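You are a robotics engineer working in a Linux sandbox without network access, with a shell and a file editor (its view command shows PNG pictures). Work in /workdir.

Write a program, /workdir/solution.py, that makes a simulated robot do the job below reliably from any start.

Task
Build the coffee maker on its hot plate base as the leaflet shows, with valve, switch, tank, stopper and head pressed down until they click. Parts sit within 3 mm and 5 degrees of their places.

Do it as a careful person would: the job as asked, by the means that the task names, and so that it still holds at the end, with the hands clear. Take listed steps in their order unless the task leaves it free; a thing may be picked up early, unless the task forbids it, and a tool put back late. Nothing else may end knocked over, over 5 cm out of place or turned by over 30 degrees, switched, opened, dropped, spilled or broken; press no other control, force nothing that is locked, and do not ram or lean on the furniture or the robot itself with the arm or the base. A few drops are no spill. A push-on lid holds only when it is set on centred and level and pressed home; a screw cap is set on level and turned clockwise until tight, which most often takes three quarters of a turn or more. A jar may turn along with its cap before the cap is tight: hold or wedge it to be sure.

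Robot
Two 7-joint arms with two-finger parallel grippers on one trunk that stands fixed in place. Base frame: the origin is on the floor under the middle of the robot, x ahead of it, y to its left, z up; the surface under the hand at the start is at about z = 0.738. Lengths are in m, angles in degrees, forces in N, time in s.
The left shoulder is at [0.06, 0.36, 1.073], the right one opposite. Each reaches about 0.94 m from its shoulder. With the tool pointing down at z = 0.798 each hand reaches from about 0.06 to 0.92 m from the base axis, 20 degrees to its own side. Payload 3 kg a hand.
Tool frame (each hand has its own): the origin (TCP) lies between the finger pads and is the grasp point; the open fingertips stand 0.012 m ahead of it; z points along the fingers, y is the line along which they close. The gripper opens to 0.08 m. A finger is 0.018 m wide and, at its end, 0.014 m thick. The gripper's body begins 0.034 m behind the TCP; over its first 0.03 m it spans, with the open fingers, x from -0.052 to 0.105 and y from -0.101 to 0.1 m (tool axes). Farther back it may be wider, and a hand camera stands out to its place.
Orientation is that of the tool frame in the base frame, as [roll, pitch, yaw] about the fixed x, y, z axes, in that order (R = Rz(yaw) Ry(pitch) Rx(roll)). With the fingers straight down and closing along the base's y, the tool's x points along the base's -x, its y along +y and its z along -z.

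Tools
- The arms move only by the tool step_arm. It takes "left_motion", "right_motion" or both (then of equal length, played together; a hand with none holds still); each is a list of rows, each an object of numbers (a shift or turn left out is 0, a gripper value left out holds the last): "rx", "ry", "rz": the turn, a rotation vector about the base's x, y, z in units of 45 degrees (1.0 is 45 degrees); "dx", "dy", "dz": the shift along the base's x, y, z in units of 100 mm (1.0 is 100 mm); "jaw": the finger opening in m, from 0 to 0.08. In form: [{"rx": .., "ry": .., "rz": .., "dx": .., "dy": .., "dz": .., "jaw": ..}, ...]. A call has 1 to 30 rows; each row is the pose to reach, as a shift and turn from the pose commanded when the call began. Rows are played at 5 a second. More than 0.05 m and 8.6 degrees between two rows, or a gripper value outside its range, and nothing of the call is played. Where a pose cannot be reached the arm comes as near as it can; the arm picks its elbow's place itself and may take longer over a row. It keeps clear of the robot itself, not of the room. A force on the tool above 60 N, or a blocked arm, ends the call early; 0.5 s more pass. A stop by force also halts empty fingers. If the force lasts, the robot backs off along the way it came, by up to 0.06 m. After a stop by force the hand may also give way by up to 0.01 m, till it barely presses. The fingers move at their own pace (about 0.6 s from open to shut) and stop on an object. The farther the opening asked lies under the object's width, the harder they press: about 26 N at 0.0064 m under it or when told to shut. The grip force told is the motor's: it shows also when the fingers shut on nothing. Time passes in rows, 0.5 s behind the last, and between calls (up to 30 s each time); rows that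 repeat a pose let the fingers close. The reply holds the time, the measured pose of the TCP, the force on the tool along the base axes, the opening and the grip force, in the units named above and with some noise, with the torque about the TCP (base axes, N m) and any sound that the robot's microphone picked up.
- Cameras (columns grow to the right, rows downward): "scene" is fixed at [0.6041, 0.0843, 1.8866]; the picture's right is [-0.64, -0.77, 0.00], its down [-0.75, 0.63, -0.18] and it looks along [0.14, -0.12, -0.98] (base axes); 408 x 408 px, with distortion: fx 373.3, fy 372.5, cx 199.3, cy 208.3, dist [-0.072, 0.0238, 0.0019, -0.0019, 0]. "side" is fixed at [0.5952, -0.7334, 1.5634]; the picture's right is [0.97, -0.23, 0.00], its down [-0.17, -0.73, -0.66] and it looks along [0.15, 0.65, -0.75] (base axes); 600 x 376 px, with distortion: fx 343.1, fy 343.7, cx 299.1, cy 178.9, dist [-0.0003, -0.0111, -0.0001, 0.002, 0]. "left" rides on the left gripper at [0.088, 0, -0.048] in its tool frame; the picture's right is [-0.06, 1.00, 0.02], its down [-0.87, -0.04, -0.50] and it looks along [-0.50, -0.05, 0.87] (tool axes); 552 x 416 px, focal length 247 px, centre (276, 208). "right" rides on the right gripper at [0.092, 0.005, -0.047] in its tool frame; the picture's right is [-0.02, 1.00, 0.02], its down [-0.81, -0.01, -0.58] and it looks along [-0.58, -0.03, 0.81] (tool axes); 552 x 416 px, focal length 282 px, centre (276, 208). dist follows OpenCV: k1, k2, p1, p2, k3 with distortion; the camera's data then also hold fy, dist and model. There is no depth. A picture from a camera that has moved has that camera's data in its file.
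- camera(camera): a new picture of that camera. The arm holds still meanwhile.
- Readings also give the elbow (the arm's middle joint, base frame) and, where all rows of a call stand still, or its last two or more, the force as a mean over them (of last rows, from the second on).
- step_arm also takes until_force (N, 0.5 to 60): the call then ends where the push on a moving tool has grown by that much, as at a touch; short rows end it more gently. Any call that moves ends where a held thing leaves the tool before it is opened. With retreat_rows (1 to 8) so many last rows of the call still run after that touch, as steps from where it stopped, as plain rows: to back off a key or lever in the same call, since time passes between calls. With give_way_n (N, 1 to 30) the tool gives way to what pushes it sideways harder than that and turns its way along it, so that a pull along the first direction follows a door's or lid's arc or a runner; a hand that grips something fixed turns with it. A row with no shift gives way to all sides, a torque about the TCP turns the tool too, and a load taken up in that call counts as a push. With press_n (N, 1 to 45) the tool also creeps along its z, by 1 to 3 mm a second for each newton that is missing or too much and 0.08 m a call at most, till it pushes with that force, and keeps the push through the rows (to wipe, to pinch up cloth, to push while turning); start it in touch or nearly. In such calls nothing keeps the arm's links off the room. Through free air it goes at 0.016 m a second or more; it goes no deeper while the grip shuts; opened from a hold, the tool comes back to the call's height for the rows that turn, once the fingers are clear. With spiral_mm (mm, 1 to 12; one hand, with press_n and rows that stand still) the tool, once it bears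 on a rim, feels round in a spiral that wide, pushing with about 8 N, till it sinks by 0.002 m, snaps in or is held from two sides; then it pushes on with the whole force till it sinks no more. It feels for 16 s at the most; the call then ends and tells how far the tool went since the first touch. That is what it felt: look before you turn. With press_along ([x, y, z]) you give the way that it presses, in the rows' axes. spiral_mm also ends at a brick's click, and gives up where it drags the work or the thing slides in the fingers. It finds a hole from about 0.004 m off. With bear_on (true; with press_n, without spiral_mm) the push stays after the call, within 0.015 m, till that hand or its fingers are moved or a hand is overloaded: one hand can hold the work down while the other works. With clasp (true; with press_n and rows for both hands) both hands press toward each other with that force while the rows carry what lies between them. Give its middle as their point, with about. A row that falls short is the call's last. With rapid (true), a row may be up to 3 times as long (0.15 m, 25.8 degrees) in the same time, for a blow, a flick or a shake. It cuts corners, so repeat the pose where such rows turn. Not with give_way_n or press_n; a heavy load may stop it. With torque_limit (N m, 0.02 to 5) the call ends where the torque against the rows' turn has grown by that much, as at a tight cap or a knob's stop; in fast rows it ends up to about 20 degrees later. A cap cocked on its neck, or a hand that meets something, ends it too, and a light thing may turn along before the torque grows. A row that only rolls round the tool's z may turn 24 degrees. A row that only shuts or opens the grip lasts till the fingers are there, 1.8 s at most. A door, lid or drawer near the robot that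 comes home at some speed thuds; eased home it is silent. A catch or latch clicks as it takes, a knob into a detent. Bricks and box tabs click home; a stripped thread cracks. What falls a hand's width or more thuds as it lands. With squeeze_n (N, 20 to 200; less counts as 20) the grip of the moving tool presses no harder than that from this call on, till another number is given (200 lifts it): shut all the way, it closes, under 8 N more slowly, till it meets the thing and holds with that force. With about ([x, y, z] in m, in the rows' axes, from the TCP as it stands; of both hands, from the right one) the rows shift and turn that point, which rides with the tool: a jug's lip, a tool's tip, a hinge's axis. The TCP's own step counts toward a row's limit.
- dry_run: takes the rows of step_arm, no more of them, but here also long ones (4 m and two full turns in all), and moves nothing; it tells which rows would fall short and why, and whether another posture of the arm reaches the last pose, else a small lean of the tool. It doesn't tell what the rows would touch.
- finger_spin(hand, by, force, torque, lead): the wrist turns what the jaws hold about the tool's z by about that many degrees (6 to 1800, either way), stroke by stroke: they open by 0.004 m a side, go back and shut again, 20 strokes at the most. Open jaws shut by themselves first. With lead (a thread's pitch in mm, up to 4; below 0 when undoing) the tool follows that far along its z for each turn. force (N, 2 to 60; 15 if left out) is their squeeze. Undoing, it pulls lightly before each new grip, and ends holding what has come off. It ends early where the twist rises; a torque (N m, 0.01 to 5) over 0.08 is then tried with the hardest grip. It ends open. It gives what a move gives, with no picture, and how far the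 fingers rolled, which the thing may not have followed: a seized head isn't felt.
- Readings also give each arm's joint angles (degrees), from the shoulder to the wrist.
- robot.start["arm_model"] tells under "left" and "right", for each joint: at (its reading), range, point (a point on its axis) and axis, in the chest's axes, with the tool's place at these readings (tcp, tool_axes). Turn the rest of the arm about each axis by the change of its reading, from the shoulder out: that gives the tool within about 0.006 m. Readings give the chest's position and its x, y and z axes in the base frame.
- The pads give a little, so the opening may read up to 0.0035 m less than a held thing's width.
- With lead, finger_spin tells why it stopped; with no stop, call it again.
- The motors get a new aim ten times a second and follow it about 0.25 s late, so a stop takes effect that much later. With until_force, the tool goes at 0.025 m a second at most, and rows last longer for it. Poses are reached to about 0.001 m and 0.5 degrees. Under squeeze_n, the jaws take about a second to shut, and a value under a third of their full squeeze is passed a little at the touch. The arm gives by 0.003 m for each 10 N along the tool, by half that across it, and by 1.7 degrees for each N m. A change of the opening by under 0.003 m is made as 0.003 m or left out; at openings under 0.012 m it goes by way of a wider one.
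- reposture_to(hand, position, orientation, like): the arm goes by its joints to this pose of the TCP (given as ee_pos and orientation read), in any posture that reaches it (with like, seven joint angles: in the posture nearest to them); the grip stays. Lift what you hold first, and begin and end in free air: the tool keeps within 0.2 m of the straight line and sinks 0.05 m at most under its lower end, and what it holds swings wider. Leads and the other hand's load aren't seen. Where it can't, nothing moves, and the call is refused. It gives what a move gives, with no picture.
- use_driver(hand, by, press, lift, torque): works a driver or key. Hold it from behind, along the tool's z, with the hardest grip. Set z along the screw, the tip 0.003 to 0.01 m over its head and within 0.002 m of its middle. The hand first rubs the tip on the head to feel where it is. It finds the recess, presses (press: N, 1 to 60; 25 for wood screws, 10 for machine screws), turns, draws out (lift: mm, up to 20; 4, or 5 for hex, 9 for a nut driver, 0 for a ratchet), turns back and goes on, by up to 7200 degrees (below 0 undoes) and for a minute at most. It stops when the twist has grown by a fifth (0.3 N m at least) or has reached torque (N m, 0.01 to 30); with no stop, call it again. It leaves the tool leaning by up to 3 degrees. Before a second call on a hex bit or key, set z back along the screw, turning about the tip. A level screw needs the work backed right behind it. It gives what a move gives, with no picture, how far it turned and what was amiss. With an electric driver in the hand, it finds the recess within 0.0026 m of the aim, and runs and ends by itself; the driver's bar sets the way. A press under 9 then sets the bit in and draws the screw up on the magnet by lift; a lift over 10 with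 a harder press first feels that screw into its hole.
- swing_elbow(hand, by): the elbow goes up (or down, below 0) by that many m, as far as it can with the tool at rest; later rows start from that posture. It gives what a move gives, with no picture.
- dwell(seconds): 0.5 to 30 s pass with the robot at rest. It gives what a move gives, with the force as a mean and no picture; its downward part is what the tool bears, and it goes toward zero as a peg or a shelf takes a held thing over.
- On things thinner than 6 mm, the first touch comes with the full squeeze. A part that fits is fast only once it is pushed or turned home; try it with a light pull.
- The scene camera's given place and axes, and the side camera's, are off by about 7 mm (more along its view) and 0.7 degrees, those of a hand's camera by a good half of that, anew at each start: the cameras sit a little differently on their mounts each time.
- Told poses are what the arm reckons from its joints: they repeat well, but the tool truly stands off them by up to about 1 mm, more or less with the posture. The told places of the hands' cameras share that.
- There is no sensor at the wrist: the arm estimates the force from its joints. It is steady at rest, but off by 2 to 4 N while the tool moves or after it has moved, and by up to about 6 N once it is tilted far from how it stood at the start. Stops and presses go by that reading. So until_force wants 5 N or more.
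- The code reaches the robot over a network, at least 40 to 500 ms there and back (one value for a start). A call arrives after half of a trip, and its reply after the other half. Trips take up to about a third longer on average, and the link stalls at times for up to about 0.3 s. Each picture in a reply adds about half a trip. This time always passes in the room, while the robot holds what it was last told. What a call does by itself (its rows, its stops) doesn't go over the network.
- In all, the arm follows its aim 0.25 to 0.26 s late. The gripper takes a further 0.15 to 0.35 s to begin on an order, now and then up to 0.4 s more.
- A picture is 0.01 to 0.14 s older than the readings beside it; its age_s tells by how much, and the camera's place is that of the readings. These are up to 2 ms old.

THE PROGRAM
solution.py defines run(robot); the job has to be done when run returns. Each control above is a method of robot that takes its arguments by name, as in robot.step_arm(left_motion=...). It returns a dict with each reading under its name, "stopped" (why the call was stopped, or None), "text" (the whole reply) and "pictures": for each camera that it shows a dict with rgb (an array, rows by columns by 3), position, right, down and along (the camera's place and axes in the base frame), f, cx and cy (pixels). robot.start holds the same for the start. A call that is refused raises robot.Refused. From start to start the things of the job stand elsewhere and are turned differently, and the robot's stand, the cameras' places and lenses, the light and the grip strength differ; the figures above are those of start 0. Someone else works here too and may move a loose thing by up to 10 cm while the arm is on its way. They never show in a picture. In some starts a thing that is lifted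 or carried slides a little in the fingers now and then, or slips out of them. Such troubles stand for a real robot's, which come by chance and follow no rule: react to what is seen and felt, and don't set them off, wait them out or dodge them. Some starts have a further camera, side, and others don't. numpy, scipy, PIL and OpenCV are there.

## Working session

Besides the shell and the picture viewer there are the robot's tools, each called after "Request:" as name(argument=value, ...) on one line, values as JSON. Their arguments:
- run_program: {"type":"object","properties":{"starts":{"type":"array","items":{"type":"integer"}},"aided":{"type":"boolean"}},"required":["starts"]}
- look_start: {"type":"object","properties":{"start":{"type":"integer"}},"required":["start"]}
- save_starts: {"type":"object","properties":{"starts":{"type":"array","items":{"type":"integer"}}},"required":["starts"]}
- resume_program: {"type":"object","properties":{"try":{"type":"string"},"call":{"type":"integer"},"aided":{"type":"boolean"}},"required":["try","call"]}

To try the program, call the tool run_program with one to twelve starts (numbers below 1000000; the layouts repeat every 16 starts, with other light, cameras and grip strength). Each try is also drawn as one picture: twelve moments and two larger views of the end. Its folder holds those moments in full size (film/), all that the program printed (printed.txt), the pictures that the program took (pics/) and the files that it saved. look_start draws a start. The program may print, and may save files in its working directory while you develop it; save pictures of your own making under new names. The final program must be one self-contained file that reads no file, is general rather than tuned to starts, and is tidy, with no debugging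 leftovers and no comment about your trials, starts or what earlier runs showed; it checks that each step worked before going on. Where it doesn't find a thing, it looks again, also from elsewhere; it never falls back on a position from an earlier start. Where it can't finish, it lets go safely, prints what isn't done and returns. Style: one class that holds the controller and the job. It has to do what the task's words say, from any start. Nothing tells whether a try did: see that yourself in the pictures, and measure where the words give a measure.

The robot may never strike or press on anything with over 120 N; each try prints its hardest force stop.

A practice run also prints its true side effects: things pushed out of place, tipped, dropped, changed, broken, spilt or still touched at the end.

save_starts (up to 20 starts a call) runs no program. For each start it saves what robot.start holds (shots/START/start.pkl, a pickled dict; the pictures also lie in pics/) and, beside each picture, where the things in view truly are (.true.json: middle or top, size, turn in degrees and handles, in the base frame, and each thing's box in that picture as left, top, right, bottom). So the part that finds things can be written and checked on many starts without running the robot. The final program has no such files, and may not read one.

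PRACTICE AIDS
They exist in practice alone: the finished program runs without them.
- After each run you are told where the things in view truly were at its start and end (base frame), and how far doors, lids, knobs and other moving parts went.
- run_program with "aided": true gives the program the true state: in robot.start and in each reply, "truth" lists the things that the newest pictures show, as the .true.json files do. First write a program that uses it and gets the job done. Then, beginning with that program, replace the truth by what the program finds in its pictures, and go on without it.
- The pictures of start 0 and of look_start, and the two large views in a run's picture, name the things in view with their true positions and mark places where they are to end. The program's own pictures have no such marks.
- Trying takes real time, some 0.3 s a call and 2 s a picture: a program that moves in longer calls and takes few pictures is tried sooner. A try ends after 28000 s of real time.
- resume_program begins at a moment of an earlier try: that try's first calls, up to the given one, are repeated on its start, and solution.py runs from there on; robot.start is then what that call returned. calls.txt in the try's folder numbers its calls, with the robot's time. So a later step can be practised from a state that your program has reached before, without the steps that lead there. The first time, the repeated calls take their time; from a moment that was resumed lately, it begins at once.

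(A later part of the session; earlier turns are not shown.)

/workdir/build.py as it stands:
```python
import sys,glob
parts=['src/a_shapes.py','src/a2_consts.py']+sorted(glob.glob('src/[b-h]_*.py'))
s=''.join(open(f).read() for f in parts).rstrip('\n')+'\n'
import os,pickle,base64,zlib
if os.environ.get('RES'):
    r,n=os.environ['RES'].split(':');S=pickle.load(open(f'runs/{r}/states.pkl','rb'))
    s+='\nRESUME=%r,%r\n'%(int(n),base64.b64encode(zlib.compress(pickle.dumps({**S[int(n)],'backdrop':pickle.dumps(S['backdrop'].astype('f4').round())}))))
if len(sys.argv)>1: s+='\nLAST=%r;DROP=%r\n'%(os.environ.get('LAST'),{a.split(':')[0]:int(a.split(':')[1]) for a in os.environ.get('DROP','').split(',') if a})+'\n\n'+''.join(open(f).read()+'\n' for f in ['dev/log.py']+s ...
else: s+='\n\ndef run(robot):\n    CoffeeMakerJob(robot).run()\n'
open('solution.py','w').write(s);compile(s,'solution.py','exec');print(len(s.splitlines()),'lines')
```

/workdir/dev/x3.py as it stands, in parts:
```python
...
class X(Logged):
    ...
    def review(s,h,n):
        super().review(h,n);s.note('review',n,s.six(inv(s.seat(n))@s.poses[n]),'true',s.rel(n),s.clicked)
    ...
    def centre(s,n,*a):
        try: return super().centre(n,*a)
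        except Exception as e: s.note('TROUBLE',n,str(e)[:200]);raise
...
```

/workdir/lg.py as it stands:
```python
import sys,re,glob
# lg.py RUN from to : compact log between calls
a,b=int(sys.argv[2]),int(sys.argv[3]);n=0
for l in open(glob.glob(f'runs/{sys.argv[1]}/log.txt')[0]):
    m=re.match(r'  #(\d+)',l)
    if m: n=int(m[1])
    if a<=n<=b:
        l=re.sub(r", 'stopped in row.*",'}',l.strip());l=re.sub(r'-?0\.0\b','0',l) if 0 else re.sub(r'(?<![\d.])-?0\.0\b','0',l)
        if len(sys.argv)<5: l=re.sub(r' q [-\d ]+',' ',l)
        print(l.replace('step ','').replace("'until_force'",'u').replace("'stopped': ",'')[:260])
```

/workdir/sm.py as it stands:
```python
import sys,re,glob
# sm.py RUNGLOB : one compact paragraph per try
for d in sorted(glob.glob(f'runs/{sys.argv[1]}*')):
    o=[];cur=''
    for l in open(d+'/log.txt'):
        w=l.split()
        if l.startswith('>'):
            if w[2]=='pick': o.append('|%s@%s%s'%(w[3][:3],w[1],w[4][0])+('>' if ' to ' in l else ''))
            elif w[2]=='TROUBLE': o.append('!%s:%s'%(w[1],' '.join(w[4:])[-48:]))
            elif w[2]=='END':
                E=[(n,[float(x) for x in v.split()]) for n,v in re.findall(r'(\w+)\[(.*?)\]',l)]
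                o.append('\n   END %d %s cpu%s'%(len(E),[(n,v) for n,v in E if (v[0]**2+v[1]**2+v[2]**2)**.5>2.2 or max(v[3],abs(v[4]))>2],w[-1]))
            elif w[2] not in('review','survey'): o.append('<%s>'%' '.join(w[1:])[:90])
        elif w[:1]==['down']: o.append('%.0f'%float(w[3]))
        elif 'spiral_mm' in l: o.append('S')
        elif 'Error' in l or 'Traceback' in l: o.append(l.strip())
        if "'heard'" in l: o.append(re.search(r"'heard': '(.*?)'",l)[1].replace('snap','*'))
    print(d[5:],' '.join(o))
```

```bash
cd /workdir && python3 sm.py 038; grep -H "review mesh\|nudge mesh\|review cone\|nudge cone\| END " runs/038*/log.txt | sed 's/runs.//;s/.log.txt:>//;s/False//' | cut -c5-420; grep -h "60 N\|above" runs/038*/log.txt | cut -c1-250
```

```text
038_start154 |swi@32l * 0 |val@59l 11 11 * |tub@92l -0 |tan@118l 175 2 * |jug@155r 0 |sto@183r 1 * |hea@212l 2 * |con@251r thud !263:tool; the commanded pose is now the measured one <269 true cone [724.0 -333.0 771.0] 57 seen [723.0 -333.2 771.1] 56> |con@269r> !278:the grasp missed <285 true cone [719.0 -322.0 764.0] 0 seen [718.1 -321.8 763.6] 0> |con@285r 1 |mes@311r -1 |arm@337r |arm@359r 1 1 <386 nudge arm> |cov@407l 0 
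   END 11 [] cpu93
038_start201 |swi@32l> |swi@52l * 0 |val@79r 6 2 * |tub@112l -1 |tan@140l 169 2 * |jug@175r !181:the jug is not where it was <188 true jug [727.0 -41.0 781.0] 0 seen [727.1 -40.8 781.8] 0> |jug@188r 1 |sto@214r 1 * <245 nudge stopper> |hea@266l 1 * |con@301r 2 |mes@327r 0 |arm@353l |arm@376l 7 7 10 4 0 <422 nudge arm> |cov@441l 0 
   END 11 [] cpu108
038_start202 |swi@32l * 1 |val@59l 7 4 * |tub@90l -0 |tan@116l 175 2 * |jug@174r 0 |sto@202r 1 * |hea@231l 1 * |con@269r 1 |mes@295r -0 |arm@322r -0 -0 |cov@349l thud !363:tool; the commanded pose is now the measured one <369 true cover [643.0 305.0 758.0] 5 seen [643.0 304.9 755.5] 5> |cov@369l !381:tool; the commanded pose is now the measured one <387 true cover [644.0 301.0 758.0] 6 seen [643.5 301.6 756.1] 6> |cov@387l -0 
   END 11 [] cpu122
start154 311 review cone [-0.3 -1.0 0.4 -0.4 -0.5 0.2] true [-0.2 -1.7 0.7 0.0 0.0] 
start154 337 review mesh [-0.6 -0.5 0.2 0.4 0.1 0.3] true [-0.2 -0.7 0.6 0.0 0.0] 
start154 444 END switch[0.1 -0.3 0.6 0.0 -1.0] valve[0.3 1.1 0.6 0.0 0.0] tube[0.2 1.0 0.8 0.0 0.0] tank[0.2 1.1 1.0 0.0 0.0] jug[-0.1 -1.0 0.6 0.0 0.0] stopper[-1.2 -1.0 0.0 0.0 0.0] head[0.2 0.1 1.1 0.0 0.0] cone[-1.2 -1.0 0.7 0.0 0.0] mesh[-1.2 0.0 0.6 0.0 0.0] arm[0.7 1.0 1.0 1.0 0.0] cover[0.2 1.0 0.3 0.0 0.0] cpu 93
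start201 327 review cone [-0.4 0.6 0.4 -0.7 -0.0 0.1] true [-0.7 0.3 0.1 0.0 0.0] 
start201 353 review mesh [0.0 0.2 0.5 0.3 0.1 0.1] true [0.2 0.1 0.1 0.0 0.0] 
start201 478 END switch[0.2 0.1 -0.1 0.0 0.0] valve[0.3 -0.2 -0.0 0.0 0.0] tube[0.3 -0.1 -0.4 0.0 0.0] tank[0.0 0.0 0.6 0.0 0.0] jug[-0.5 0.3 -0.7 0.0 1.0] stopper[-0.8 0.3 -0.8 0.0 0.0] head[0.2 0.4 0.3 0.0 0.0] cone[-0.7 0.3 0.1 0.0 0.0] mesh[-1.7 0.6 0.1 0.0 0.0] arm[0.1 -0.1 -0.5 1.0 -1.0] cover[0.2 0.3 0.4 0.0 0.0] cpu 108
start202 295 review cone [-0.6 -0.4 0.6 -1.0 0.0 -0.0] true [-1.3 -0.7 0.3 0.0 0.0] 
start202 322 review mesh [0.9 0.1 0.2 0.3 0.2 0.3] true [0.7 0.3 0.2 0.0 0.0] 
start202 424 END switch[-0.1 0.4 0.5 0.0 0.0] valve[-0.1 0.4 0.5 0.0 0.0] tube[-0.7 0.2 0.6 0.0 0.0] tank[0.3 0.3 0.8 0.0 0.0] jug[0.7 -0.0 0.4 0.0 0.0] stopper[0.7 -0.7 -0.3 0.0 0.0] head[0.2 0.2 0.6 0.0 0.0] cone[-0.3 0.3 0.3 0.0 0.0] mesh[0.7 0.3 0.2 0.0 0.0] arm[-0.2 0.2 0.5 1.0 0.0] cover[-0.8 1.0 -0.2 0.0 0.0] cpu 122
  #305 step r 3 [0.0 0.0 1.2]  -> [628.7 52.8 943.9] F [0.1 -0.3 2.4] w2.3 g66 q 19 87 -12 58 12 {'stopped': 'the force on the tool passed its limit at 60 N (the readings are from after the stop)', 'stops so far': '1, the hardest at 60 N', 'stopped i
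  #306 step r 3 [0.0 0.0 0.0]  -> [628.7 52.7 944.0] F [0.7 -0.4 1.1] w13.5 g0 q 19 87 -12 58 12 {'stops so far': '1, the hardest at 60 N'}
  #307 step r 8 [0.0 -0.0 50.0]  -> [629.0 52.4 994.2] F [-0.1 -1.1 -1.5] w13.5 g0 q 19 85 -11 64 11 {'stops so far': '1, the hardest at 60 N'}
  #308 step r 6 [-1.3 -37.0 77.3]  -> [627.4 15.2 1070.7] F [-0.6 0.5 -1.1] w80.1 g0 q 20 85 -8 71 7 {'stops so far': '1, the hardest at 60 N'}
  #310 step r 8 [75.5 -53.4 2.1]  -> [703.6 -37.7 1073.6] F [-2.4 0.4 0.8] w80.1 g0 q 21 71 -12 76 -28 {'stops so far': '1, the hardest at 60 N'}
  #312 step r 13 [-84.8 -326.6 -228.7]  -> [618.4 -364.2 844.5] F [-0.4 0.1 0.3] w17.2 g0 q 10 123 -14 37 -46 {'stops so far': '1, the hardest at 60 N'}
  #314 step r 6 [-3.5 0.7 -32.0]  -> [615.1 -363.0 812.6] F [-0.6 -1.0 0.6] w17.2 g0 q 10 123 -17 32 -49 {'stops so far': '1, the hardest at 60 N'}
  #316 step r 3 [-0.1 -0.1 -4.0]  -> [614.7 -363.8 808.6] F [0.0 -1.1 0.4] w17.2 g0 q 10 123 -17 32 -50 {'stops so far': '1, the hardest at 60 N'}
  #317 step r 8 [0.0 0.0 -21.5] {'until_force': 8} -> [614.9 -363.8 787.4] F [-0.3 -2.0 1.0] w17.2 g0 q 9 122 -18 30 -49 {'stops so far': '1, the hardest at 60 N'}
  #318 step r 3 [-0.3 0.1 -2.7] {'until_force': 8} -> [615.0 -363.6 785.3] F [-0.1 -1.5 0.6] w17.2 g0 q 9 122 -18 30 -49 {'stops so far': '1, the hardest at 60 N'}
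  #319 step r 3 [0.0 0.0 0.0] {'squeeze_n': 20} -> [614.4 -363.5 784.1] F [0.2 -1.2 0.1] w7.0 g52 q 9 122 -19 29 -49 {'stops so far': '1, the hardest at 60 N'}
  #320 step r 3 [0.0 0.0 0.0] {'squeeze_n': 200} -> [614.4 -363.5 784.1] F [0.3 -1.1 -0.2] w7.0 g52 q 9 122 -19 29 -49 {'stops so far': '1, the hardest at 60 N'}
  #321 step r 8 [0.0 0.0 60.0]  -> [613.9 -363.5 844.5] F [0.1 -1.0 -2.9] w7.0 g52 q 11 124 -15 36 -51 {'stops so far': '1, the hardest at 60 N'}
  #323 step r 27 [36.7 379.6 177.9]  -> [650.8 15.7 1022.4] F [-0.7 0.0 0.8] w7.0 g52 q 28 80 -20 72 -46 {'stops so far': '1, the hardest at 60 N'}
  #325 step r 6 [0.2 -0.5 -18.0] {'until_force': 8} -> [651.3 15.7 1004.4] F [-0.8 -0.3 1.1] w7.0 g52 q 27 81 -20 70 -46 {'stops so far': '1, the hardest at 60 N'}
  #327 step r 3 [-0.2 0.1 -4.0] {'until_force': 8} -> [651.3 15.8 1000.5] F [-0.3 0.0 1.1] w7.0 g52 q 27 81 -20 70 -46 {'stops so far': '1, the hardest at 60 N'}
  #328 step r 3 [-0.3 0.0 -2.7] {'until_force': 8} -> [651.5 15.9 997.7] F [-0.1 -0.8 1.3] w7.0 g52 q 27 81 -20 70 -46 {'stops so far': '1, the hardest at 60 N'}
  #329 step r 3 [-0.4 -0.1 -2.5] {'until_force': 8} -> [650.6 15.1 995.7] F [0.0 -0.8 0.8] w7.0 g52 q 27 82 -20 69 -46 {'stops so far': '1, the hardest at 60 N'}
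  #330 step r 16 [0.0 0.0 -64.4] {'until_force': 6} -> [650.7 15.5 938.6] F [-1.0 -0.6 2.2] w7.0 g52 q 26 85 -22 63 -44 {'stopped': 'TOUCH', 'stops so far': '1, the hardest at 60 N', 'stopped in row 14 (right hand)': "the force on the tool changed by
  #331 step r 3 [0.0 0.0 1.2]  -> [650.7 15.5 939.4] F [-1.0 -0.5 0.8] w7.0 g52 q 26 85 -22 63 -44 {'stops so far': '1, the hardest at 60 N'}
  #332 step r 3 [0.0 0.0 0.0]  -> [650.7 15.5 939.5] F [-0.9 -0.5 0.8] w17.9 g0 q 26 85 -22 63 -45 {'stops so far': '1, the hardest at 60 N'}
  #333 step r 8 [0.0 0.0 50.0]  -> [650.3 15.5 989.6] F [-0.4 -1.0 -1.0] w17.9 g0 q 27 82 -20 68 -46 {'stops so far': '1, the hardest at 60 N'}
  #334 step r 5 [-11.4 -16.6 73.8]  -> [638.9 -1.5 1063.4] F [-0.9 -0.4 -0.9] w80.1 g0 q 30 86 -14 70 -50 {'stops so far': '1, the hardest at 60 N'}
  #336 step r 8 [-76.3 48.2 -2.1]  -> [563.0 47.6 1061.1] F [0.9 -2.2 -0.1] w80.1 g0 q 28 96 -10 66 -15 {'stops so far': '1, the hardest at 60 N'}
  #338 step r 16 [18.4 -176.2 -252.5]  -> [580.6 -129.1 809.0] F [-0.4 -0.5 0.6] w22.6 g0 q 19 124 -12 25 -53 {'stops so far': '1, the hardest at 60 N'}
  #340 step r 6 [-0.0 0.1 -32.0]  -> [581.1 -128.8 777.1] F [-0.9 -0.8 0.1] w22.6 g0 q 17 122 -14 22 -52 {'stops so far': '1, the hardest at 60 N'}
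  #342 step r 3 [0.1 -0.1 -4.0]  -> [581.3 -128.6 772.9] F [-0.8 -0.8 -0.1] w22.6 g0 q 17 122 -14 22 -52 {'stops so far': '1, the hardest at 60 N'}
  #343 step r 8 [0.0 0.0 -21.5] {'until_force': 8} -> [581.0 -129.3 751.1] F [0.6 -0.3 0.6] w22.6 g0 q 16 121 -15 20 -51 {'stops so far': '1, the hardest at 60 N'}
  #344 step r 3 [-0.0 0.3 -2.1] {'until_force': 8} -> [581.1 -129.5 749.6] F [0.4 -0.1 0.3] w22.6 g0 q 16 121 -15 20 -51 {'stops so far': '1, the hardest at 60 N'}
  #345 step r 3 [0.0 0.0 0.0] {'squeeze_n': 20} -> [581.0 -129.5 749.6] F [0.4 -0.1 0.3] w13.3 g16 q 16 121 -15 20 -51 {'stops so far': '1, the hardest at 60 N'}
  #346 step r 3 [0.0 0.0 0.0] {'squeeze_n': 200} -> [581.0 -129.5 749.6] F [0.4 -0.1 0.3] w12.5 g66 q 16 121 -15 20 -51 {'stops so far': '1, the hardest at 60 N'}
  #347 step r 8 [0.0 0.0 60.0]  -> [581.3 -128.7 809.0] F [-0.4 -0.7 -1.6] w12.2 g66 q 20 124 -12 25 -53 {'stops so far': '1, the hardest at 60 N'}
  #349 step r 6 [0.3 2.5 -1.2]  -> [581.6 -126.1 808.1] F [-0.9 -0.9 -1.2] w12.2 g66 q 10 116 -23 41 -40 {'stops so far': '1, the hardest at 60 N'}
  #351 step r 6 [0.0 0.0 -30.0]  -> [581.9 -126.4 777.9] F [0.1 0.6 1.0] w12.2 g65 q 9 115 -25 38 -38 {'stops so far': '1, the hardest at 60 N'}
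  #352 step r 7 [0.0 0.0 -15.8] {'until_force': 8} -> [582.7 -126.8 765.2] F [-0.9 0.8 4.2] w12.2 g66 q 8 114 -26 37 -37 {'stops so far': '1, the hardest at 60 N'}
  #353 step r 3 [-1.0 0.4 -4.4] {'until_force': 8} -> [581.4 -125.9 760.6] F [0.2 0.5 5.8] w12.2 g66 q 9 114 -26 37 -38 {'stops so far': '1, the hardest at 60 N'}
  #354 step r 3 [-0.1 -0.2 -2.9] {'until_force': 8} -> [581.7 -125.9 758.4] F [1.4 -0.6 9.8] w12.2 g66 q 8 114 -26 37 -37 {'stops so far': '1, the hardest at 60 N'}
  #355 step r 3 [0.0 0.0 4.3]  -> [580.1 -125.8 758.9] F [1.2 0.3 1.7] w12.2 g66 q 9 114 -26 36 -38 {'stops so far': '1, the hardest at 60 N'}
  #356 step r 3 [0.0 0.0 0.0]  -> [580.1 -125.8 758.9] F [0.7 -0.2 0.8] w22.1 g0 q 9 114 -25 37 -38 {'stops so far': '1, the hardest at 60 N'}
  #357 step r 8 [0.0 0.0 50.0]  -> [580.6 -126.1 808.9] F [-0.2 0.4 -2.7] w22.1 g0 q 11 116 -23 41 -40 {'stops so far': '1, the hardest at 60 N'}
  #358 step r 7 [0.0 0.0 40.0]  -> [580.6 -126.0 849.1] F [0.8 -0.7 -1.8] w22.1 g0 q 12 117 -21 45 -42 {'stops so far': '1, the hardest at 60 N'}
  #359 step r 7 [0.0 0.0 40.0]  -> [580.0 -126.0 888.9] F [-0.3 0.1 -3.0] w22.1 g0 q 13 117 -19 49 -44 {'stops so far': '1, the hardest at 60 N'}
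  #360 step r 6 [1.3 -2.8 -80.5]  -> [581.7 -128.5 808.8] F [-1.1 -1.1 1.0] w22.1 g0 q 18 124 -10 25 -54 {'stops so far': '1, the hardest at 60 N'}
  #362 step r 6 [-2.1 -1.8 -32.0]  -> [578.9 -130.5 776.7] F [-0.5 -1.5 1.2] w22.1 g0 q 16 123 -12 22 -53 {'stops so far': '1, the hardest at 60 N'}
  #364 step r 3 [0.1 0.1 -4.0]  -> [579.3 -130.4 772.7] F [-1.2 -1.8 1.4] w22.1 g0 q 16 123 -12 21 -53 {'stops so far': '1, the hardest at 60 N'}
  #365 step r 8 [0.0 0.0 -21.5] {'until_force': 8} -> [579.7 -131.1 751.6] F [-1.6 -0.3 1.2] w22.1 g0 q 14 122 -13 19 -53 {'stops so far': '1, the hardest at 60 N'}
  #366 step r 3 [-0.2 0.5 -2.5] {'until_force': 8} -> [578.9 -130.3 748.5] F [-0.7 -0.9 0.9] w22.1 g0 q 14 122 -13 19 -52 {'stops so far': '1, the hardest at 60 N'}
  #367 step r 3 [0.0 0.0 0.0] {'squeeze_n': 20} -> [579.5 -129.8 748.8] F [-0.7 -0.9 0.7] w13.3 g18 q 14 121 -13 19 -52 {'stops so far': '1, the hardest at 60 N'}
  #368 step r 3 [0.0 0.0 0.0] {'squeeze_n': 200} -> [579.6 -129.8 748.8] F [-0.7 -0.9 0.7] w12.7 g66 q 14 121 -13 19 -52 {'stops so far': '1, the hardest at 60 N'}
  #369 step r 8 [0.0 0.0 60.0]  -> [580.0 -130.2 808.9] F [-1.3 0.2 -2.6] w12.7 g66 q 18 124 -10 25 -54 {'stops so far': '1, the hardest at 60 N'}
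  #371 step r 22 [70.9 228.7 187.9]  -> [650.5 98.6 996.3] F [-1.1 -0.8 0.3] w12.7 g66 q 25 73 -13 65 -46 {'stops so far': '1, the hardest at 60 N'}
  #373 step r 6 [-0.9 1.0 -18.0] {'until_force': 8} -> [649.6 100.1 978.2] F [-0.2 -0.8 0.4] w12.7 g67 q 24 74 -13 63 -45 {'stops so far': '1, the hardest at 60 N'}
  #375 step r 3 [0.3 -0.1 -5.0]  -> [649.8 100.1 973.1] F [0.3 -0.7 0.3] w12.7 g66 q 24 75 -14 62 -45 {'stops so far': '1, the hardest at 60 N'}
  #376 step r 3 [0.0 0.0 -2.0] {'until_force': 8} -> [649.8 100.0 971.2] F [0.3 -0.7 0.3] w12.7 g66 q 24 75 -14 62 -45 {'stops so far': '1, the hardest at 60 N'}
  #377 step r 3 [-0.1 -0.2 -1.4] {'until_force': 8} -> [649.8 100.0 970.2] F [0.2 -0.8 0.4] w12.7 g66 q 24 75 -14 62 -45 {'stops so far': '1, the hardest at 60 N'}
  #378 step r 11 [0.0 0.0 -14.1] {'until_force': 6} -> [649.9 99.5 957.6] F [-0.4 -0.3 3.3] w12.7 g66 q 24 75 -14 61 -45 {'stops so far': '1, the hardest at 60 N'}
  #379 step r 3 [-0.4 -0.0 0.0]  -> [649.9 99.5 957.6] F [-0.4 -0.3 3.4] w12.7 g66 q 24 75 -14 61 -45 {'stops so far': '1, the hardest at 60 N'}
  #380 step r 3 [0.0 0.0 2.3]  -> [649.3 98.9 958.3] F [-0.5 -0.1 0.0] w12.7 g66 q 24 76 -14 60 -45 {'stops so far': '1, the hardest at 60 N'}
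  #381 step r 3 [0.0 0.0 0.0]  -> [649.3 98.9 958.5] F [-0.5 -0.1 0.1] w22.6 g0 q 24 76 -14 60 -45 {'stops so far': '1, the hardest at 60 N'}
  #382 step r 8 [0.0 0.0 50.0]  -> [649.2 98.8 1008.6] F [-0.4 -0.3 -1.6] w22.6 g0 q 25 72 -13 66 -45 {'stops so far': '1, the hardest at 60 N'}
  #383 step r 6 [-11.7 -48.6 74.5]  -> [637.4 50.4 1082.7] F [-1.0 -0.6 -1.1] w79.6 g0 q 24 74 -13 76 -47 {'stops so far': '1, the hardest at 60 N'}
  #385 step r 8 [-76.3 50.3 -2.1]  -> [561.5 101.4 1080.3] F [0.2 -0.7 -0.5] w79.6 g0 q 22 84 -10 72 -11 {'stops so far': '1, the hardest at 60 N'}
  #387 step r 16 [-91.1 -521.1 24.4]  -> [469.8 -420.3 1105.4] F [0.2 -0.2 -0.4] w79.6 g0 q -2 139 -1 65 -7 {'stops so far': '1, the hardest at 60 N'}
  #388 repo r 1 [0.0 0.0 0.0]  -> [470.0 -419.5 1105.6] F [-0.2 0.0 -0.4] w79.6 g0 q -4 139 -2 65 -6 {'stops so far': '1, the hardest at 60 N'}
  #389 step l 16 [179.2 -322.3 -87.0]  -> [649.4 97.4 1018.5] F [-1.1 -0.3 -0.7] w22.9 g0 q 10 97 -9 64 -60 {'stops so far': '1, the hardest at 60 N'}
  #391 step l 6 [0.5 0.6 -32.0]  -> [649.9 98.5 986.6] F [-1.1 -0.1 1.5] w22.9 g0 q 9 99 -10 60 -59 {'stops so far': '1, the hardest at 60 N'}
  #393 step l 3 [-0.1 0.3 -4.0]  -> [649.0 98.6 982.4] F [-1.4 -0.9 0.5] w22.9 g0 q 9 100 -10 60 -59 {'stops so far': '1, the hardest at 60 N'}
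  #394 step l 8 [0.0 0.0 -21.5] {'until_force': 8} -> [649.5 98.3 961.7] F [1.1 -0.5 1.0] w22.9 g0 q 9 101 -11 57 -58 {'stops so far': '1, the hardest at 60 N'}
  #395 step l 3 [-0.0 0.2 -2.8] {'until_force': 8} -> [649.6 98.2 958.1] F [1.3 -1.1 1.5] w22.9 g0 q 9 101 -11 57 -58 {'stops so far': '1, the hardest at 60 N'}
  #396 step l 3 [0.0 0.0 0.0] {'squeeze_n': 20} -> [649.7 98.2 958.2] F [1.4 -1.1 1.7] w13.3 g16 q 9 101 -11 57 -58 {'stops so far': '1, the hardest at 60 N'}
  #397 step l 3 [0.0 0.0 1.0]  -> [649.6 98.1 959.2] F [1.5 -0.8 1.9] w13.3 g16 q 9 101 -11 57 -58 {'stops so far': '1, the hardest at 60 N'}
  #398 step l 3 [0.1 0.4 -0.7] {'until_force': 8} -> [649.6 98.6 959.0] F [0.8 0.2 0.0] w13.3 g16 q 9 101 -10 56 -59 {'stops so far': '1, the hardest at 60 N'}
  #399 step l 3 [-0.0 0.5 -0.9] {'until_force': 8} -> [649.7 100.1 957.8] F [-0.2 -1.1 1.6] w13.3 g16 q 9 101 -10 56 -59 {'stops so far': '1, the hardest at 60 N'}
  #400 step l 3 [-0.1 -0.6 -0.5] {'until_force': 8} -> [649.9 99.1 957.8] F [0.3 0.2 3.1] w13.3 g16 q 9 101 -10 56 -59 {'stops so far': '1, the hardest at 60 N'}
  #401 step l 3 [0.0 0.0 1.7]  -> [649.8 98.8 958.9] F [-0.4 -0.9 1.1] w13.3 g16 q 9 101 -10 56 -59 {'stops so far': '1, the hardest at 60 N'}
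  #402 step l 3 [0.0 0.0 0.0]  -> [649.8 98.6 959.2] F [-0.3 0.3 0.1] w22.4 g0 q 10 101 -10 57 -59 {'stops so far': '1, the hardest at 60 N'}
  #403 step l 8 [0.0 0.0 50.0]  -> [648.9 98.9 1008.9] F [-0.6 -0.7 -0.4] w22.4 g0 q 10 98 -9 62 -60 {'stops so far': '1, the hardest at 60 N'}
  #404 step l 6 [5.2 -12.3 84.4]  -> [654.3 86.9 1093.6] F [1.4 -1.3 -0.3] w79.8 g0 q 12 91 -4 71 -63 {'stops so far': '1, the hardest at 60 N'}
  #406 step l 6 [-112.4 -1.8 -20.8]  -> [542.4 85.4 1072.7] F [-0.8 -0.4 0.6] w79.8 g0 q 14 127 -9 44 -53 {'stops so far': '1, the hardest at 60 N'}
  #408 step l 14 [96.1 358.8 -253.9]  -> [638.7 443.7 818.6] F [0.5 -2.0 0.0] w34.8 g0 q 0 117 16 36 -115 {'stops so far': '1, the hardest at 60 N'}
< truncated lines 96-229 >
... the hardest at 60 N'}
  #291 step r 8 [0.0 0.0 50.0]  -> [629.9 52.2 995.5] F [-0.2 -0.5 -0.7] w12.9 g0 q 19 84 -11 64 11 {'stops so far': '1, the hardest at 60 N'}
  #292 step r 6 [13.7 -50.9 82.6]  -> [642.8 1.5 1078.2] F [-0.8 0.8 0.1] w79.9 g0 q 19 83 -9 72 5 {'stops so far': '1, the hardest at 60 N'}
  #294 step r 8 [-3.8 90.0 8.0]  -> [639.3 91.3 1086.1] F [-2.2 -0.7 -0.7] w79.9 g0 q 15 62 -9 81 41 {'stops so far': '1, the hardest at 60 N'}
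  #296 step r 19 [-20.7 -456.6 -243.0]  -> [619.1 -365.2 843.0] F [-1.0 -0.6 -0.3] w18.1 g0 q 8 123 -13 36 -47 {'stops so far': '1, the hardest at 60 N'}
  #298 step r 6 [-0.0 1.4 -32.0]  -> [618.5 -363.5 810.9] F [-1.1 -1.3 0.4] w18.1 g0 q 7 122 -14 33 -46 {'stops so far': '1, the hardest at 60 N'}
  #300 step r 3 [0.0 -0.1 -4.0]  -> [618.4 -363.5 806.9] F [-1.9 -0.4 -0.5] w18.1 g0 q 7 122 -14 32 -46 {'stops so far': '1, the hardest at 60 N'}
  #301 step r 8 [0.0 0.0 -21.5] {'until_force': 8} -> [618.9 -363.8 786.0] F [-0.6 -1.7 -0.2] w18.1 g0 q 6 121 -15 30 -45 {'stops so far': '1, the hardest at 60 N'}
  #302 step r 3 [-0.3 -0.5 -2.7] {'until_force': 8} -> [618.8 -364.2 782.4] F [-0.8 -2.1 -0.2] w18.1 g0 q 6 121 -15 30 -45 {'stops so far': '1, the hardest at 60 N'}
  #303 step r 3 [0.0 0.0 0.0] {'squeeze_n': 20} -> [618.5 -364.4 782.3] F [-0.7 -1.7 -0.4] w7.8 g22 q 6 121 -15 30 -45 {'stops so far': '1, the hardest at 60 N'}
  #304 step r 3 [0.0 0.0 0.0] {'squeeze_n': 200} -> [618.5 -364.4 782.4] F [-0.7 -1.4 -0.6] w7.8 g22 q 6 121 -15 30 -45 {'stops so far': '1, the hardest at 60 N'}
  #305 step r 8 [0.0 0.0 60.0]  -> [618.5 -364.7 843.1] F [-1.9 1.0 -1.4] w7.8 g21 q 8 123 -13 36 -47 {'stops so far': '1, the hardest at 60 N'}
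  #307 step r 27 [33.8 380.2 176.8]  -> [652.1 15.9 1019.3] F [-0.6 0.1 -0.2] w7.8 g22 q 25 79 -19 72 -48 {'stops so far': '1, the hardest at 60 N'}
  #309 step r 6 [-0.0 0.3 -18.0] {'until_force': 8} -> [652.0 16.1 1001.2] F [-0.6 -1.5 0.1] w7.8 g22 q 25 81 -19 70 -47 {'stops so far': '1, the hardest at 60 N'}
  #311 step r 3 [0.0 -0.1 -4.0] {'until_force': 8} -> [652.3 16.4 997.6] F [0.1 -1.3 0.4] w7.8 g22 q 25 81 -19 70 -47 {'stops so far': '1, the hardest at 60 N'}
  #312 step r 3 [-0.2 -0.7 -2.3] {'until_force': 8} -> [651.6 15.5 995.6] F [-1.0 -0.6 0.3] w7.8 g22 q 25 82 -19 69 -48 {'stops so far': '1, the hardest at 60 N'}
  #313 step r 3 [0.3 -0.0 -2.7] {'until_force': 8} -> [652.7 14.9 992.5] F [-0.7 -0.3 -0.2] w7.8 g22 q 25 82 -19 69 -48 {'stops so far': '1, the hardest at 60 N'}
  #314 step r 16 [0.0 0.0 -63.7] {'until_force': 6} -> [652.9 15.2 940.3] F [-2.4 0.3 -0.1] w7.8 g22 q 24 84 -21 63 -46 {'stopped': 'TOUCH', 'stops so far': '1, the hardest at 60 N', 'stopped in row 14 (right hand)': "the force on the tool changed by
  #315 step r 9 [0.0 0.0 -11.5] {'until_force': 6} -> [652.5 15.7 936.6] F [-2.1 0.3 1.0] w7.8 g23 q 23 85 -21 63 -46 {'stopped': 'TOUCH', 'stops so far': '1, the hardest at 60 N', 'stopped in row 6 (right hand)': "the force on the tool changed by as
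  #316 step r 3 [0.0 0.0 1.2]  -> [652.1 15.0 937.4] F [-2.5 0.9 0.4] w7.8 g22 q 23 85 -21 63 -46 {'stops so far': '1, the hardest at 60 N'}
  #317 step r 3 [0.0 0.0 0.0]  -> [652.1 15.0 937.5] F [-2.4 1.0 0.5] w17.8 g0 q 23 85 -21 63 -46 {'stops so far': '1, the hardest at 60 N'}
  #318 step r 8 [0.0 0.0 50.0]  -> [652.3 15.4 987.4] F [-0.4 0.7 -1.0] w17.8 g0 q 24 82 -19 68 -47 {'stops so far': '1, the hardest at 60 N'}
  #319 step r 5 [7.4 -11.1 82.6]  -> [659.0 4.1 1069.8] F [-1.1 -1.8 -0.4] w79.9 g0 q 27 79 -14 73 -52 {'stops so far': '1, the hardest at 60 N'}
  #321 step r 6 [-111.7 1.9 -15.7]  -> [547.9 5.9 1054.2] F [-0.2 -0.8 -0.6] w79.9 g0 q 28 116 -17 46 -41 {'stops so far': '1, the hardest at 60 N'}
  #323 step r 15 [33.4 -135.1 -246.4]  -> [581.5 -128.7 808.0] F [-1.7 0.2 -1.9] w22.9 g0 q 20 125 -2 21 -63 {'stops so far': '1, the hardest at 60 N'}
  #325 step r 6 [0.0 0.8 -32.0]  -> [581.3 -128.0 776.3] F [-0.3 0.1 -0.2] w22.9 g0 q 18 124 -3 18 -62 {'stops so far': '1, the hardest at 60 N'}
  #327 step r 3 [0.3 -0.0 -4.0]  -> [581.8 -127.9 772.3] F [-0.8 0.5 0.7] w22.9 g0 q 18 124 -4 18 -62 {'stops so far': '1, the hardest at 60 N'}
  #328 step r 8 [0.0 0.0 -21.5] {'until_force': 8} -> [581.6 -127.9 751.0] F [-1.6 -0.2 -1.5] w22.9 g0 q 17 123 -4 16 -62 {'stops so far': '1, the hardest at 60 N'}
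  #329 step r 3 [-0.2 -0.6 -2.6] {'until_force': 8} -> [581.1 -128.7 749.1] F [-1.5 0.6 2.0] w22.9 g0 q 17 123 -4 15 -62 {'stops so far': '1, the hardest at 60 N'}
  #330 step r 3 [0.0 0.0 0.0] {'squeeze_n': 20} -> [581.0 -128.5 749.0] F [-1.9 0.2 2.4] w13.3 g16 q 17 123 -4 16 -62 {'stops so far': '1, the hardest at 60 N'}
  #331 step r 3 [0.0 0.0 0.0] {'squeeze_n': 200} -> [581.0 -128.5 749.0] F [-2.0 0.2 2.6] w12.9 g27 q 17 123 -4 16 -62 {'stops so far': '1, the hardest at 60 N'}
  #332 step r 8 [0.0 0.0 60.0]  -> [581.4 -128.7 808.5] F [-1.8 -0.9 -2.0] w12.9 g27 q 20 125 -2 22 -62 {'stops so far': '1, the hardest at 60 N'}
  #334 step r 21 [69.3 227.2 189.9]  -> [651.1 98.5 997.9] F [-1.3 0.9 0.0] w12.9 g28 q 25 77 -8 60 -50 {'stops so far': '1, the hardest at 60 N'}
  #336 step r 6 [-0.2 -0.1 -18.0] {'until_force': 8} -> [650.5 98.3 979.9] F [-0.2 0.1 -1.4] w12.9 g27 q 25 78 -9 58 -50 {'stops so far': '1, the hardest at 60 N'}
  #338 step r 3 [-0.1 0.2 -5.0]  -> [650.6 98.5 974.8] F [-1.0 -0.3 -0.6] w12.9 g27 q 25 78 -9 57 -50 {'stops so far': '1, the hardest at 60 N'}
  #339 step r 3 [0.0 0.0 -2.0] {'until_force': 8} -> [650.8 98.5 973.3] F [-1.0 0.0 -0.6] w12.9 g27 q 25 79 -9 57 -50 {'stops so far': '1, the hardest at 60 N'}
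  #340 step r 3 [-0.3 -0.4 -2.1] {'until_force': 8} -> [650.2 97.5 971.0] F [0.2 0.2 -0.6] w12.9 g28 q 25 79 -9 57 -50 {'stops so far': '1, the hardest at 60 N'}
  #341 step r 10 [0.0 0.0 -13.8] {'until_force': 6} -> [650.0 98.0 957.7] F [-1.1 0.0 1.7] w12.9 g27 q 24 80 -9 55 -50 {'stops so far': '1, the hardest at 60 N'}
  #342 step r 3 [0.5 0.0 0.0]  -> [650.0 97.9 957.7] F [-1.2 -0.1 1.7] w12.9 g27 q 24 80 -9 55 -50 {'stops so far': '1, the hardest at 60 N'}
  #343 step r 3 [0.0 0.0 1.7]  -> [650.4 98.2 958.7] F [-0.4 -0.4 0.9] w12.9 g27 q 24 79 -9 55 -50 {'stops so far': '1, the hardest at 60 N'}
  #344 step r 3 [0.0 0.0 0.0]  -> [650.4 98.2 958.7] F [-0.4 -0.4 1.0] w22.9 g0 q 24 79 -9 55 -50 {'stops so far': '1, the hardest at 60 N'}
  #345 step r 8 [0.0 0.0 50.0]  -> [650.3 98.5 1009.1] F [-1.2 -1.0 -1.4] w22.9 g0 q 25 76 -8 61 -50 {'stops so far': '1, the hardest at 60 N'}
  #346 step r 6 [7.1 -43.9 79.7]  -> [657.4 53.7 1088.6] F [-0.6 0.0 0.8] w79.9 g0 q 22 66 -13 79 -50 {'stops so far': '1, the hardest at 60 N'}
  #348 step r 6 [-112.7 2.1 -15.8]  -> [544.9 56.1 1073.0] F [-1.2 0.4 -1.1] w79.9 g0 q 24 108 -19 52 -37 {'stops so far': '1, the hardest at 60 N'}
  #350 step r 16 [-74.9 -475.7 31.4]  -> [469.6 -419.4 1104.0] F [-1.0 -0.7 -0.6] w79.9 g0 q -1 139 -1 65 -7 {'stops so far': '1, the hardest at 60 N'}
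  #351 repo r 1 [0.0 0.0 0.0]  -> [470.5 -419.5 1104.1] F [-1.1 -0.9 -0.7] w79.9 g0 q -3 139 -2 65 -6 {'stops so far': '1, the hardest at 60 N'}
  #352 step l 16 [168.4 24.6 -286.1]  -> [638.9 444.6 818.3] F [-0.1 -0.2 3.0] w21.8 g0 q -2 117 18 36 -116 {'stops so far': '1, the hardest at 60 N'}
  #354 step l 6 [0.2 -0.6 -32.0]  -> [638.3 444.2 786.3] F [-0.1 -1.1 3.1] w21.8 g0 q -1 116 19 33 -117 {'stops so far': '1, the hardest at 60 N'}
  #356 step l 3 [-0.3 -0.0 -4.0]  -> [638.3 444.0 782.1] F [-0.5 -0.6 3.9] w21.8 g0 q -1 116 19 33 -117 {'stops so far': '1, the hardest at 60 N'}
  #357 step l 8 [0.0 0.0 -21.5] {'until_force': 8} -> [638.5 443.7 760.6] F [0.9 0.1 3.3] w21.8 g0 q 0 115 19 31 -118 {'stops so far': '1, the hardest at 60 N'}
  #358 step l 3 [-0.4 0.3 -3.0] {'until_force': 8} -> [637.9 444.5 759.3] F [-0.6 -1.0 7.3] w21.5 g0 q 0 115 19 30 -118 {'stops so far': '1, the hardest at 60 N'}
  #359 step l 3 [0.0 0.0 0.0] {'squeeze_n': 20} -> [638.4 444.7 759.3] F [-1.1 -1.1 7.5] w13.3 g18 q 0 115 19 30 -118 {'stops so far': '1, the hardest at 60 N'}
  #360 step l 3 [0.0 0.0 0.0] {'squeeze_n': 200} -> [638.4 444.7 759.3] F [-1.6 -1.3 7.8] w13.3 g18 q 0 115 19 30 -118 {'stops so far': '1, the hardest at 60 N'}
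  #361 step l 8 [0.0 0.0 60.0]  -> [637.8 444.4 817.6] F [-0.5 -0.4 -1.2] w13.3 g18 q -1 117 17 36 -116 {'stops so far': '1, the hardest at 60 N'}
  #363 step l 27 [14.0 -388.8 200.0]  -> [644.0 277.3 1018.2] F [-0.7 -0.3 1.4] w0.0 g21 q 4 114 10 55 -90 {'stopped': 'the held thing left the tool', 'heard': 'thud', 'stops so far': '1, the hardest at 60 N', 'stopped in row 16 (left hand)': 'the he
  #364 step l 5 [-19.5 -13.5 -6.3]  -> [624.7 263.6 1011.6] F [0.3 1.0 2.2] w79.5 g0 q 4 117 0 54 -80 {'stops so far': '1, the hardest at 60 N'}
  #366 step l 8 [93.8 80.8 -68.9]  -> [717.9 344.3 942.7] F [-0.9 -2.2 1.2] w79.5 g0 q 4 83 -2 75 -117 {'stops so far': '1, the hardest at 60 N'}
  #368 step l 8 [35.6 -123.9 22.8]  -> [754.2 220.3 965.8] F [-0.6 -0.8 1.6] w79.5 g0 q 12 85 -7 61 -134 {'stops so far': '1, the hardest at 60 N'}
  #370 step l 12 [-110.2 84.6 -141.4]  -> [643.7 305.6 824.5] F [1.3 -1.7 3.6] w21.5 g0 q 2 116 2 38 -87 {'stops so far': '1, the hardest at 60 N'}
  #372 step l 6 [-0.0 0.3 -32.0]  -> [643.8 305.3 792.4] F [-0.7 -0.8 3.5] w21.5 g0 q 1 115 3 35 -88 {'stops so far': '1, the hardest at 60 N'}
  #374 step l 3 [-0.0 -1.0 -4.0]  -> [643.3 304.2 788.7] F [0.3 -0.3 3.9] w21.5 g0 q 1 115 3 34 -88 {'stops so far': '1, the hardest at 60 N'}
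  #375 step l 8 [0.0 0.0 -21.5] {'until_force': 8} -> [644.1 304.8 767.3] F [-0.2 -1.0 4.8] w21.5 g0 q 1 114 3 32 -88 {'stops so far': '1, the hardest at 60 N'}
  #376 step l 3 [-0.4 -0.1 -2.7] {'until_force': 8} -> [644.3 304.6 767.2] F [0.6 -0.5 9.6] w21.5 g0 q 1 114 3 32 -88 {'stops so far': '1, the hardest at 60 N'}
  #377 step l 3 [0.0 0.0 0.0] {'squeeze_n': 20} -> [644.1 304.3 767.2] F [-0.8 -1.5 10.0] w13.3 g18 q 1 114 3 33 -88 {'stops so far': '1, the hardest at 60 N'}
  #378 step l 3 [0.0 0.0 0.0] {'squeeze_n': 200} -> [644.1 304.3 767.2] F [-1.4 -1.6 10.1] w13.3 g17 q 1 114 3 33 -88 {'stops so far': '1, the hardest at 60 N'}
  #379 step l 8 [0.0 0.0 60.0]  -> [642.9 304.3 824.1] F [1.2 -0.6 -0.3] w13.3 g17 q 2 116 3 38 -88 {'stops so far': '1, the hardest at 60 N'}
  #381 step l 24 [8.3 -249.2 192.0]  -> [642.8 304.4 891.0] F [-0.2 0.1 1.5] w0.0 g20 q 2 116 3 46 -87 {'stopped': 'the held thing left the tool', 'stops so far': '1, the hardest at 60 N', 'stopped in row 4 (left hand)': 'the held thing left the tool
  #382 step l 6 [-14.5 69.9 65.1]  -> [627.5 374.0 956.0] F [0.1 -1.0 1.5] w79.5 g0 q 0 121 0 47 -91 {'stops so far': '1, the hardest at 60 N'}
  #384 step l 8 [135.8 -63.4 9.7]  -> [763.8 311.0 965.8] F [-1.7 0.1 2.1] w79.5 g0 q 5 86 -3 60 -114 {'stops so far': '1, the hardest at 60 N'}
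  #386 step l 12 [-5.2 -110.5 -24.5]  -> [758.9 200.3 941.1] F [-0.6 0.1 0.3] w79.5 g0 q 17 59 -9 85 -163 {'stops so far': '1, the hardest at 60 N'}
  #388 step l 21 [-114.8 101.8 -116.3]  -> [644.0 302.2 825.0] F [0.1 0.3 2.7] w21.5 g0 q 1 115 4 39 -85 {'stops so far': '1, the hardest at 60 N'}
  #390 step l 6 [-0.2 0.1 -32.0]  -> [643.6 302.2 793.3] F [-1.0 -0.7 3.3] w21.5 g0 q 1 115 3 35 -85 {'stops so far': '1, the hardest at 60 N'}
  #392 step l 3 [0.2 -0.6 -4.0]  -> [644.2 301.5 788.7] F [-1.3 -0.1 2.8] w21.5 g0 q 1 114 3 35 -85 {'stops so far': '1, the hardest at 60 N'}
  #393 step l 8 [0.0 0.0 -21.5] {'until_force': 8} -> [643.9 301.6 767.2] F [0.2 -0.9 5.1] w21.5 g0 q 1 113 3 33 -85 {'stops so far': '1, the hardest at 60 N'}
  #394 step l 3 [0.2 -0.0 -2.2] {'until_force': 8} -> [644.1 301.6 767.1] F [-1.2 -0.7 8.8] w21.8 g1 q 1 113 3 33 -85 {'stops so far': '1, the hardest at 60 N'}
  #395 step l 3 [0.0 0.0 0.0] {'squeeze_n': 20} -> [644.7 301.7 767.2] F [-0.1 -1.2 8.5] w13.3 g18 q 1 113 3 33 -85 {'stops so far': '1, the hardest at 60 N'}
  #396 step l 3 [0.0 0.0 0.0] {'squeeze_n': 200} -> [644.7 301.7 767.2] F [0.5 -1.7 8.4] w13.3 g18 q 1 113 3 33 -85 {'stops so far': '1, the hardest at 60 N'}
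  #397 step l 8 [0.0 0.0 60.0]  -> [644.1 301.8 825.3] F [0.3 0.0 -2.6] w13.3 g18 q 2 115 3 39 -84 {'stops so far': '1, the hardest at 60 N'}
  #399 step l 24 [7.2 -246.3 190.2]  -> [651.5 55.1 1015.7] F [-0.7 1.3 1.1] w13.3 g18 q 7 94 -3 62 -59 {'stops so far': '1, the hardest at 60 N'}
  #401 step l 10 [-191.0 67.0 0.7]  -> [459.8 122.5 1015.9] F [0.6 -1.0 0.3] w13.3 g18 q 9 138 2 51 -60 {'stops so far': '1, the hardest at 60 N'}
  #403 step l 10 [191.4 -66.9 -0.7]  -> [651.8 55.4 1014.7] F [-0.7 0.4 -0.3] w13.3 g19 q 8 94 -3 62 -59 {'stops so far': '1, the hardest at 60 N'}
  #405 step l 8 [0.0 0.0 -22.0] {'until_force': 8} -> [651.6 55.4 993.1] F [-0.3 -0.2 1.8] w13.3 g19 q 8 96 -4 59 -59 {'stops so far': '1, the hardest at 60 N'}
  #406 step l 3 [0.2 0.0 -2.2] {'until_force': 8} -> [651.5 55.4 991.7] F [0.3 -0.7 1.4] w13.3 g18 q 8 96 -4 59 -59 {'stops so far': '1, the hardest at 60 N'}
  #407 step l 3 [0.3 0.0 -3.0] {'until_force': 8} -> [652.4 55.1 988.1] F [0.8 -0.6 1.4] w13.3 g18 q 8 97 -4 58 -58 {'stops so far': '1, the hardest at 60 N'}
  #408 step l 12 [0.0 0.0 -16.9] {'until_force': 6} -> [651.9 55.4 978.9] F [-1.0 -1.1 2.9] w13.3 g19 q 8 97 -4 57 -59 {'stopped': 'TOUCH', 'stops so far': '1, the hardest at 60 N', 'stopped in row 8 (left hand)': "the force on the tool changed by as
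  #409 step l 3 [0.0 0.0 1.2]  -> [651.9 55.2 979.9] F [-0.9 -0.7 1.2] w13.3 g18 q 8 97 -4 57 -59 {'stops so far': '1, the hardest at 60 N'}
  #410 step l 3 [0.0 0.0 0.0]  -> [651.9 55.2 979.9] F [-0.9 -1.0 2.0] w21.5 g0 q 8 97 -4 57 -59 {'stops so far': '1, the hardest at 60 N'}
  #411 step l 8 [0.0 0.0 50.0]  -> [652.1 55.5 1030.0] F [-0.4 -0.8 -0.3] w21.5 g0 q 9 94 -3 63 -59 {'stops so far': '1, the hardest at 60 N'}
  #412 step l 6 [-10.5 37.1 97.9]  -> [642.0 92.8 1128.1] F [-0.9 -1.7 0.8] w79.9 g0 q 8 90 -2 74 -62 {'stops so far': '1, the hardest at 60 N'}
  #414 step l 7 [-122.4 0.4 -38.4]  -> [519.1 92.3 1089.8] F [1.2 -0.5 2.3] w79.9 g0 q 12 130 -8 46 -52 {'stops so far': '1, the hardest at 60 N'}
  #416 step l 16 [-49.5 327.0 14.7]  -> [469.4 419.8 1104.4] F [0.8 -1.5 2.0] w79.9 g0 q -2 139 -1 65 -7 {'stops so far': '1, the hardest at 60 N'}
  #417 repo l 1 [0.0 0.0 0.0]  -> [469.6 419.6 1104.4] F [0.7 -1.8 1.7] w79.9 g0 q -4 139 -2 65 -6 {'stops so far': '1, the hardest at 60 N'}
  #418 step r 11 [81.2 290.6 -76.8]  -> [551.5 -129.2 1027.3] F [-0.7 0.4 0.4] w79.9 g0 q 20 133 -9 36 33 {'stops so far': '1, the hardest at 60 N'}
  #420 step r 9 [159.5 -12.3 11.8]  -> [710.5 -141.1 1038.5] F [-0.7 -1.2 -2.4] w79.9 g0 q 18 65 -5 90 -8 {'stops so far': '1, the hardest at 60 N'}
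  #422 step r 12 [-241.2 -278.9 65.0]  -> [469.1 -421.0 1104.0] F [-1.3 0.8 0.8] w79.9 g0 q 4 139 2 65 -10 {'stops so far': '1, the hardest at 60 N'}
  #423 repo r 1 [0.0 0.0 0.0]  -> [470.0 -420.0 1104.3] F [-1.0 -0.2 1.0] w79.9 g0 q -3 139 -1 65 -6 {'stops so far': '1, the hardest at 60 N'}
```

```bash
cd /workdir; for s in 154 202; do n=$(grep -m1 "passed its limit" runs/038_start$s/log.txt | sed 's/ *#\([0-9]*\).*/\1/'); echo $s $n; python3 lg.py 038_start$s $((n-3)) $((n+1)) | sed "s/{'stops so.*//" | cut -c1-130; done; grep -h "pick cone" runs/038*/log.txt | cut -c1-80
```

```text
154 305
#302 r 3 [0 -0.2 -2.7] {u: 8} -> [628.9 53.1 990.5] F [-1.0 -0.3 -0.9] w2.3 g66 
#303 r 3 [-0.2 0 -2.3] {u: 8} -> [628.8 53.1 988.1] F [-1.1 -0.3 -0.1] w2.3 g66 
over [0 0.4 44.9 0.1 -0.1 0.1] true [-0.2 -1.7 44.7 0 0]
#304 r 14 [0 0 -52.9] {u: 6} -> [628.7 52.8 944.0] F [0.1 -0.5 1.9] w2.3 g66 {'TOUCH'}
down [0.3 0.3 0.8 0.1 -0.1 0.1] true [0.8 -1.7 0.7 0 0]
#305 r 3 [0 0 1.2]  -> [628.7 52.8 943.9] F [0.1 -0.3 2.4] w2.3 g66 {'the force on the tool passed its limit at 60 N (the readings
#306 r 3 [0 0 0]  -> [628.7 52.7 944.0] F [0.7 -0.4 1.1] w13.5 g0 
202 148
#145 l 7 [-0.2 0.2 -5.0]  -> [690.6 122.7 903.7] F [4.5 -0.5 29.3] w64.4 g27 
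#146 l 7 [-0.2 0.3 -5.0]  -> [689.5 123.2 894.6] F [4.2 -1.5 20.6] w64.4 g28 
#147 l 7 [-0.2 0.2 -5.0]  -> [690.2 123.2 894.1] F [4.0 -0.1 28.5] w64.4 g27 
#148 l 7 [-0.3 0.3 -5.0]  -> [690.9 123.4 892.0] F [0 -1.2 2.4] w64.4 g27 {'the force on the tool passed its limit at 60 N (the re
#149 l 3 [-3.2 -1.4 0]  -> [689.3 123.0 892.4] F [3.7 -0.7 3.7] w64.4 g27 
> 251 pick cone right 3 [0.0 43.4 57.5 0.0 0.0 0.0] 
> 269 pick cone right 7 [31.3 -30.1 60.6 -13.7 33.2 43.6] to [710.0 -170.0 738.9
> 285 pick cone right 3 [0.0 43.4 57.5 0.0 0.0 0.0] 
> 301 pick cone right 4 [-0.2 42.2 57.0 0.0 -5.0 0.0] 
> 269 pick cone right 3 [0.0 43.5 57.6 0.0 0.0 0.0] 
```

```bash
cd /workdir && grep -A0 "^305 " runs/038_start154/texts.txt | cut -c1-300; for r in 036_start154:322 036_start147:365; do python3 lg.py ${r%:*} $((${r#*:}-1)) $((${r#*:}-1)) | cut -c1-90; done; cat > dev/meshtest.py <<'E'
def _build(s):
    s.clicked=False;s.review('right','mesh');s.centre('mesh');s.built.append('mesh')
X.build=_build
E
RES=036_start154:321 python3 build.py dev/x3.py dev/meshtest.py
```

```text
305 step_arm time: 585.3
#321 r 8 [-76.4 48.1 -2.1]  -> [561.5 48.0 1062.3] F [2.1 -1.0 0.6] w80.1 g0 
#364 r 12 [33.2 0.2 0]  -> [697.7 -133.3 1055.3] F [-1.3 1.5 -0.8] w80.1 g0 
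1843 lines
```

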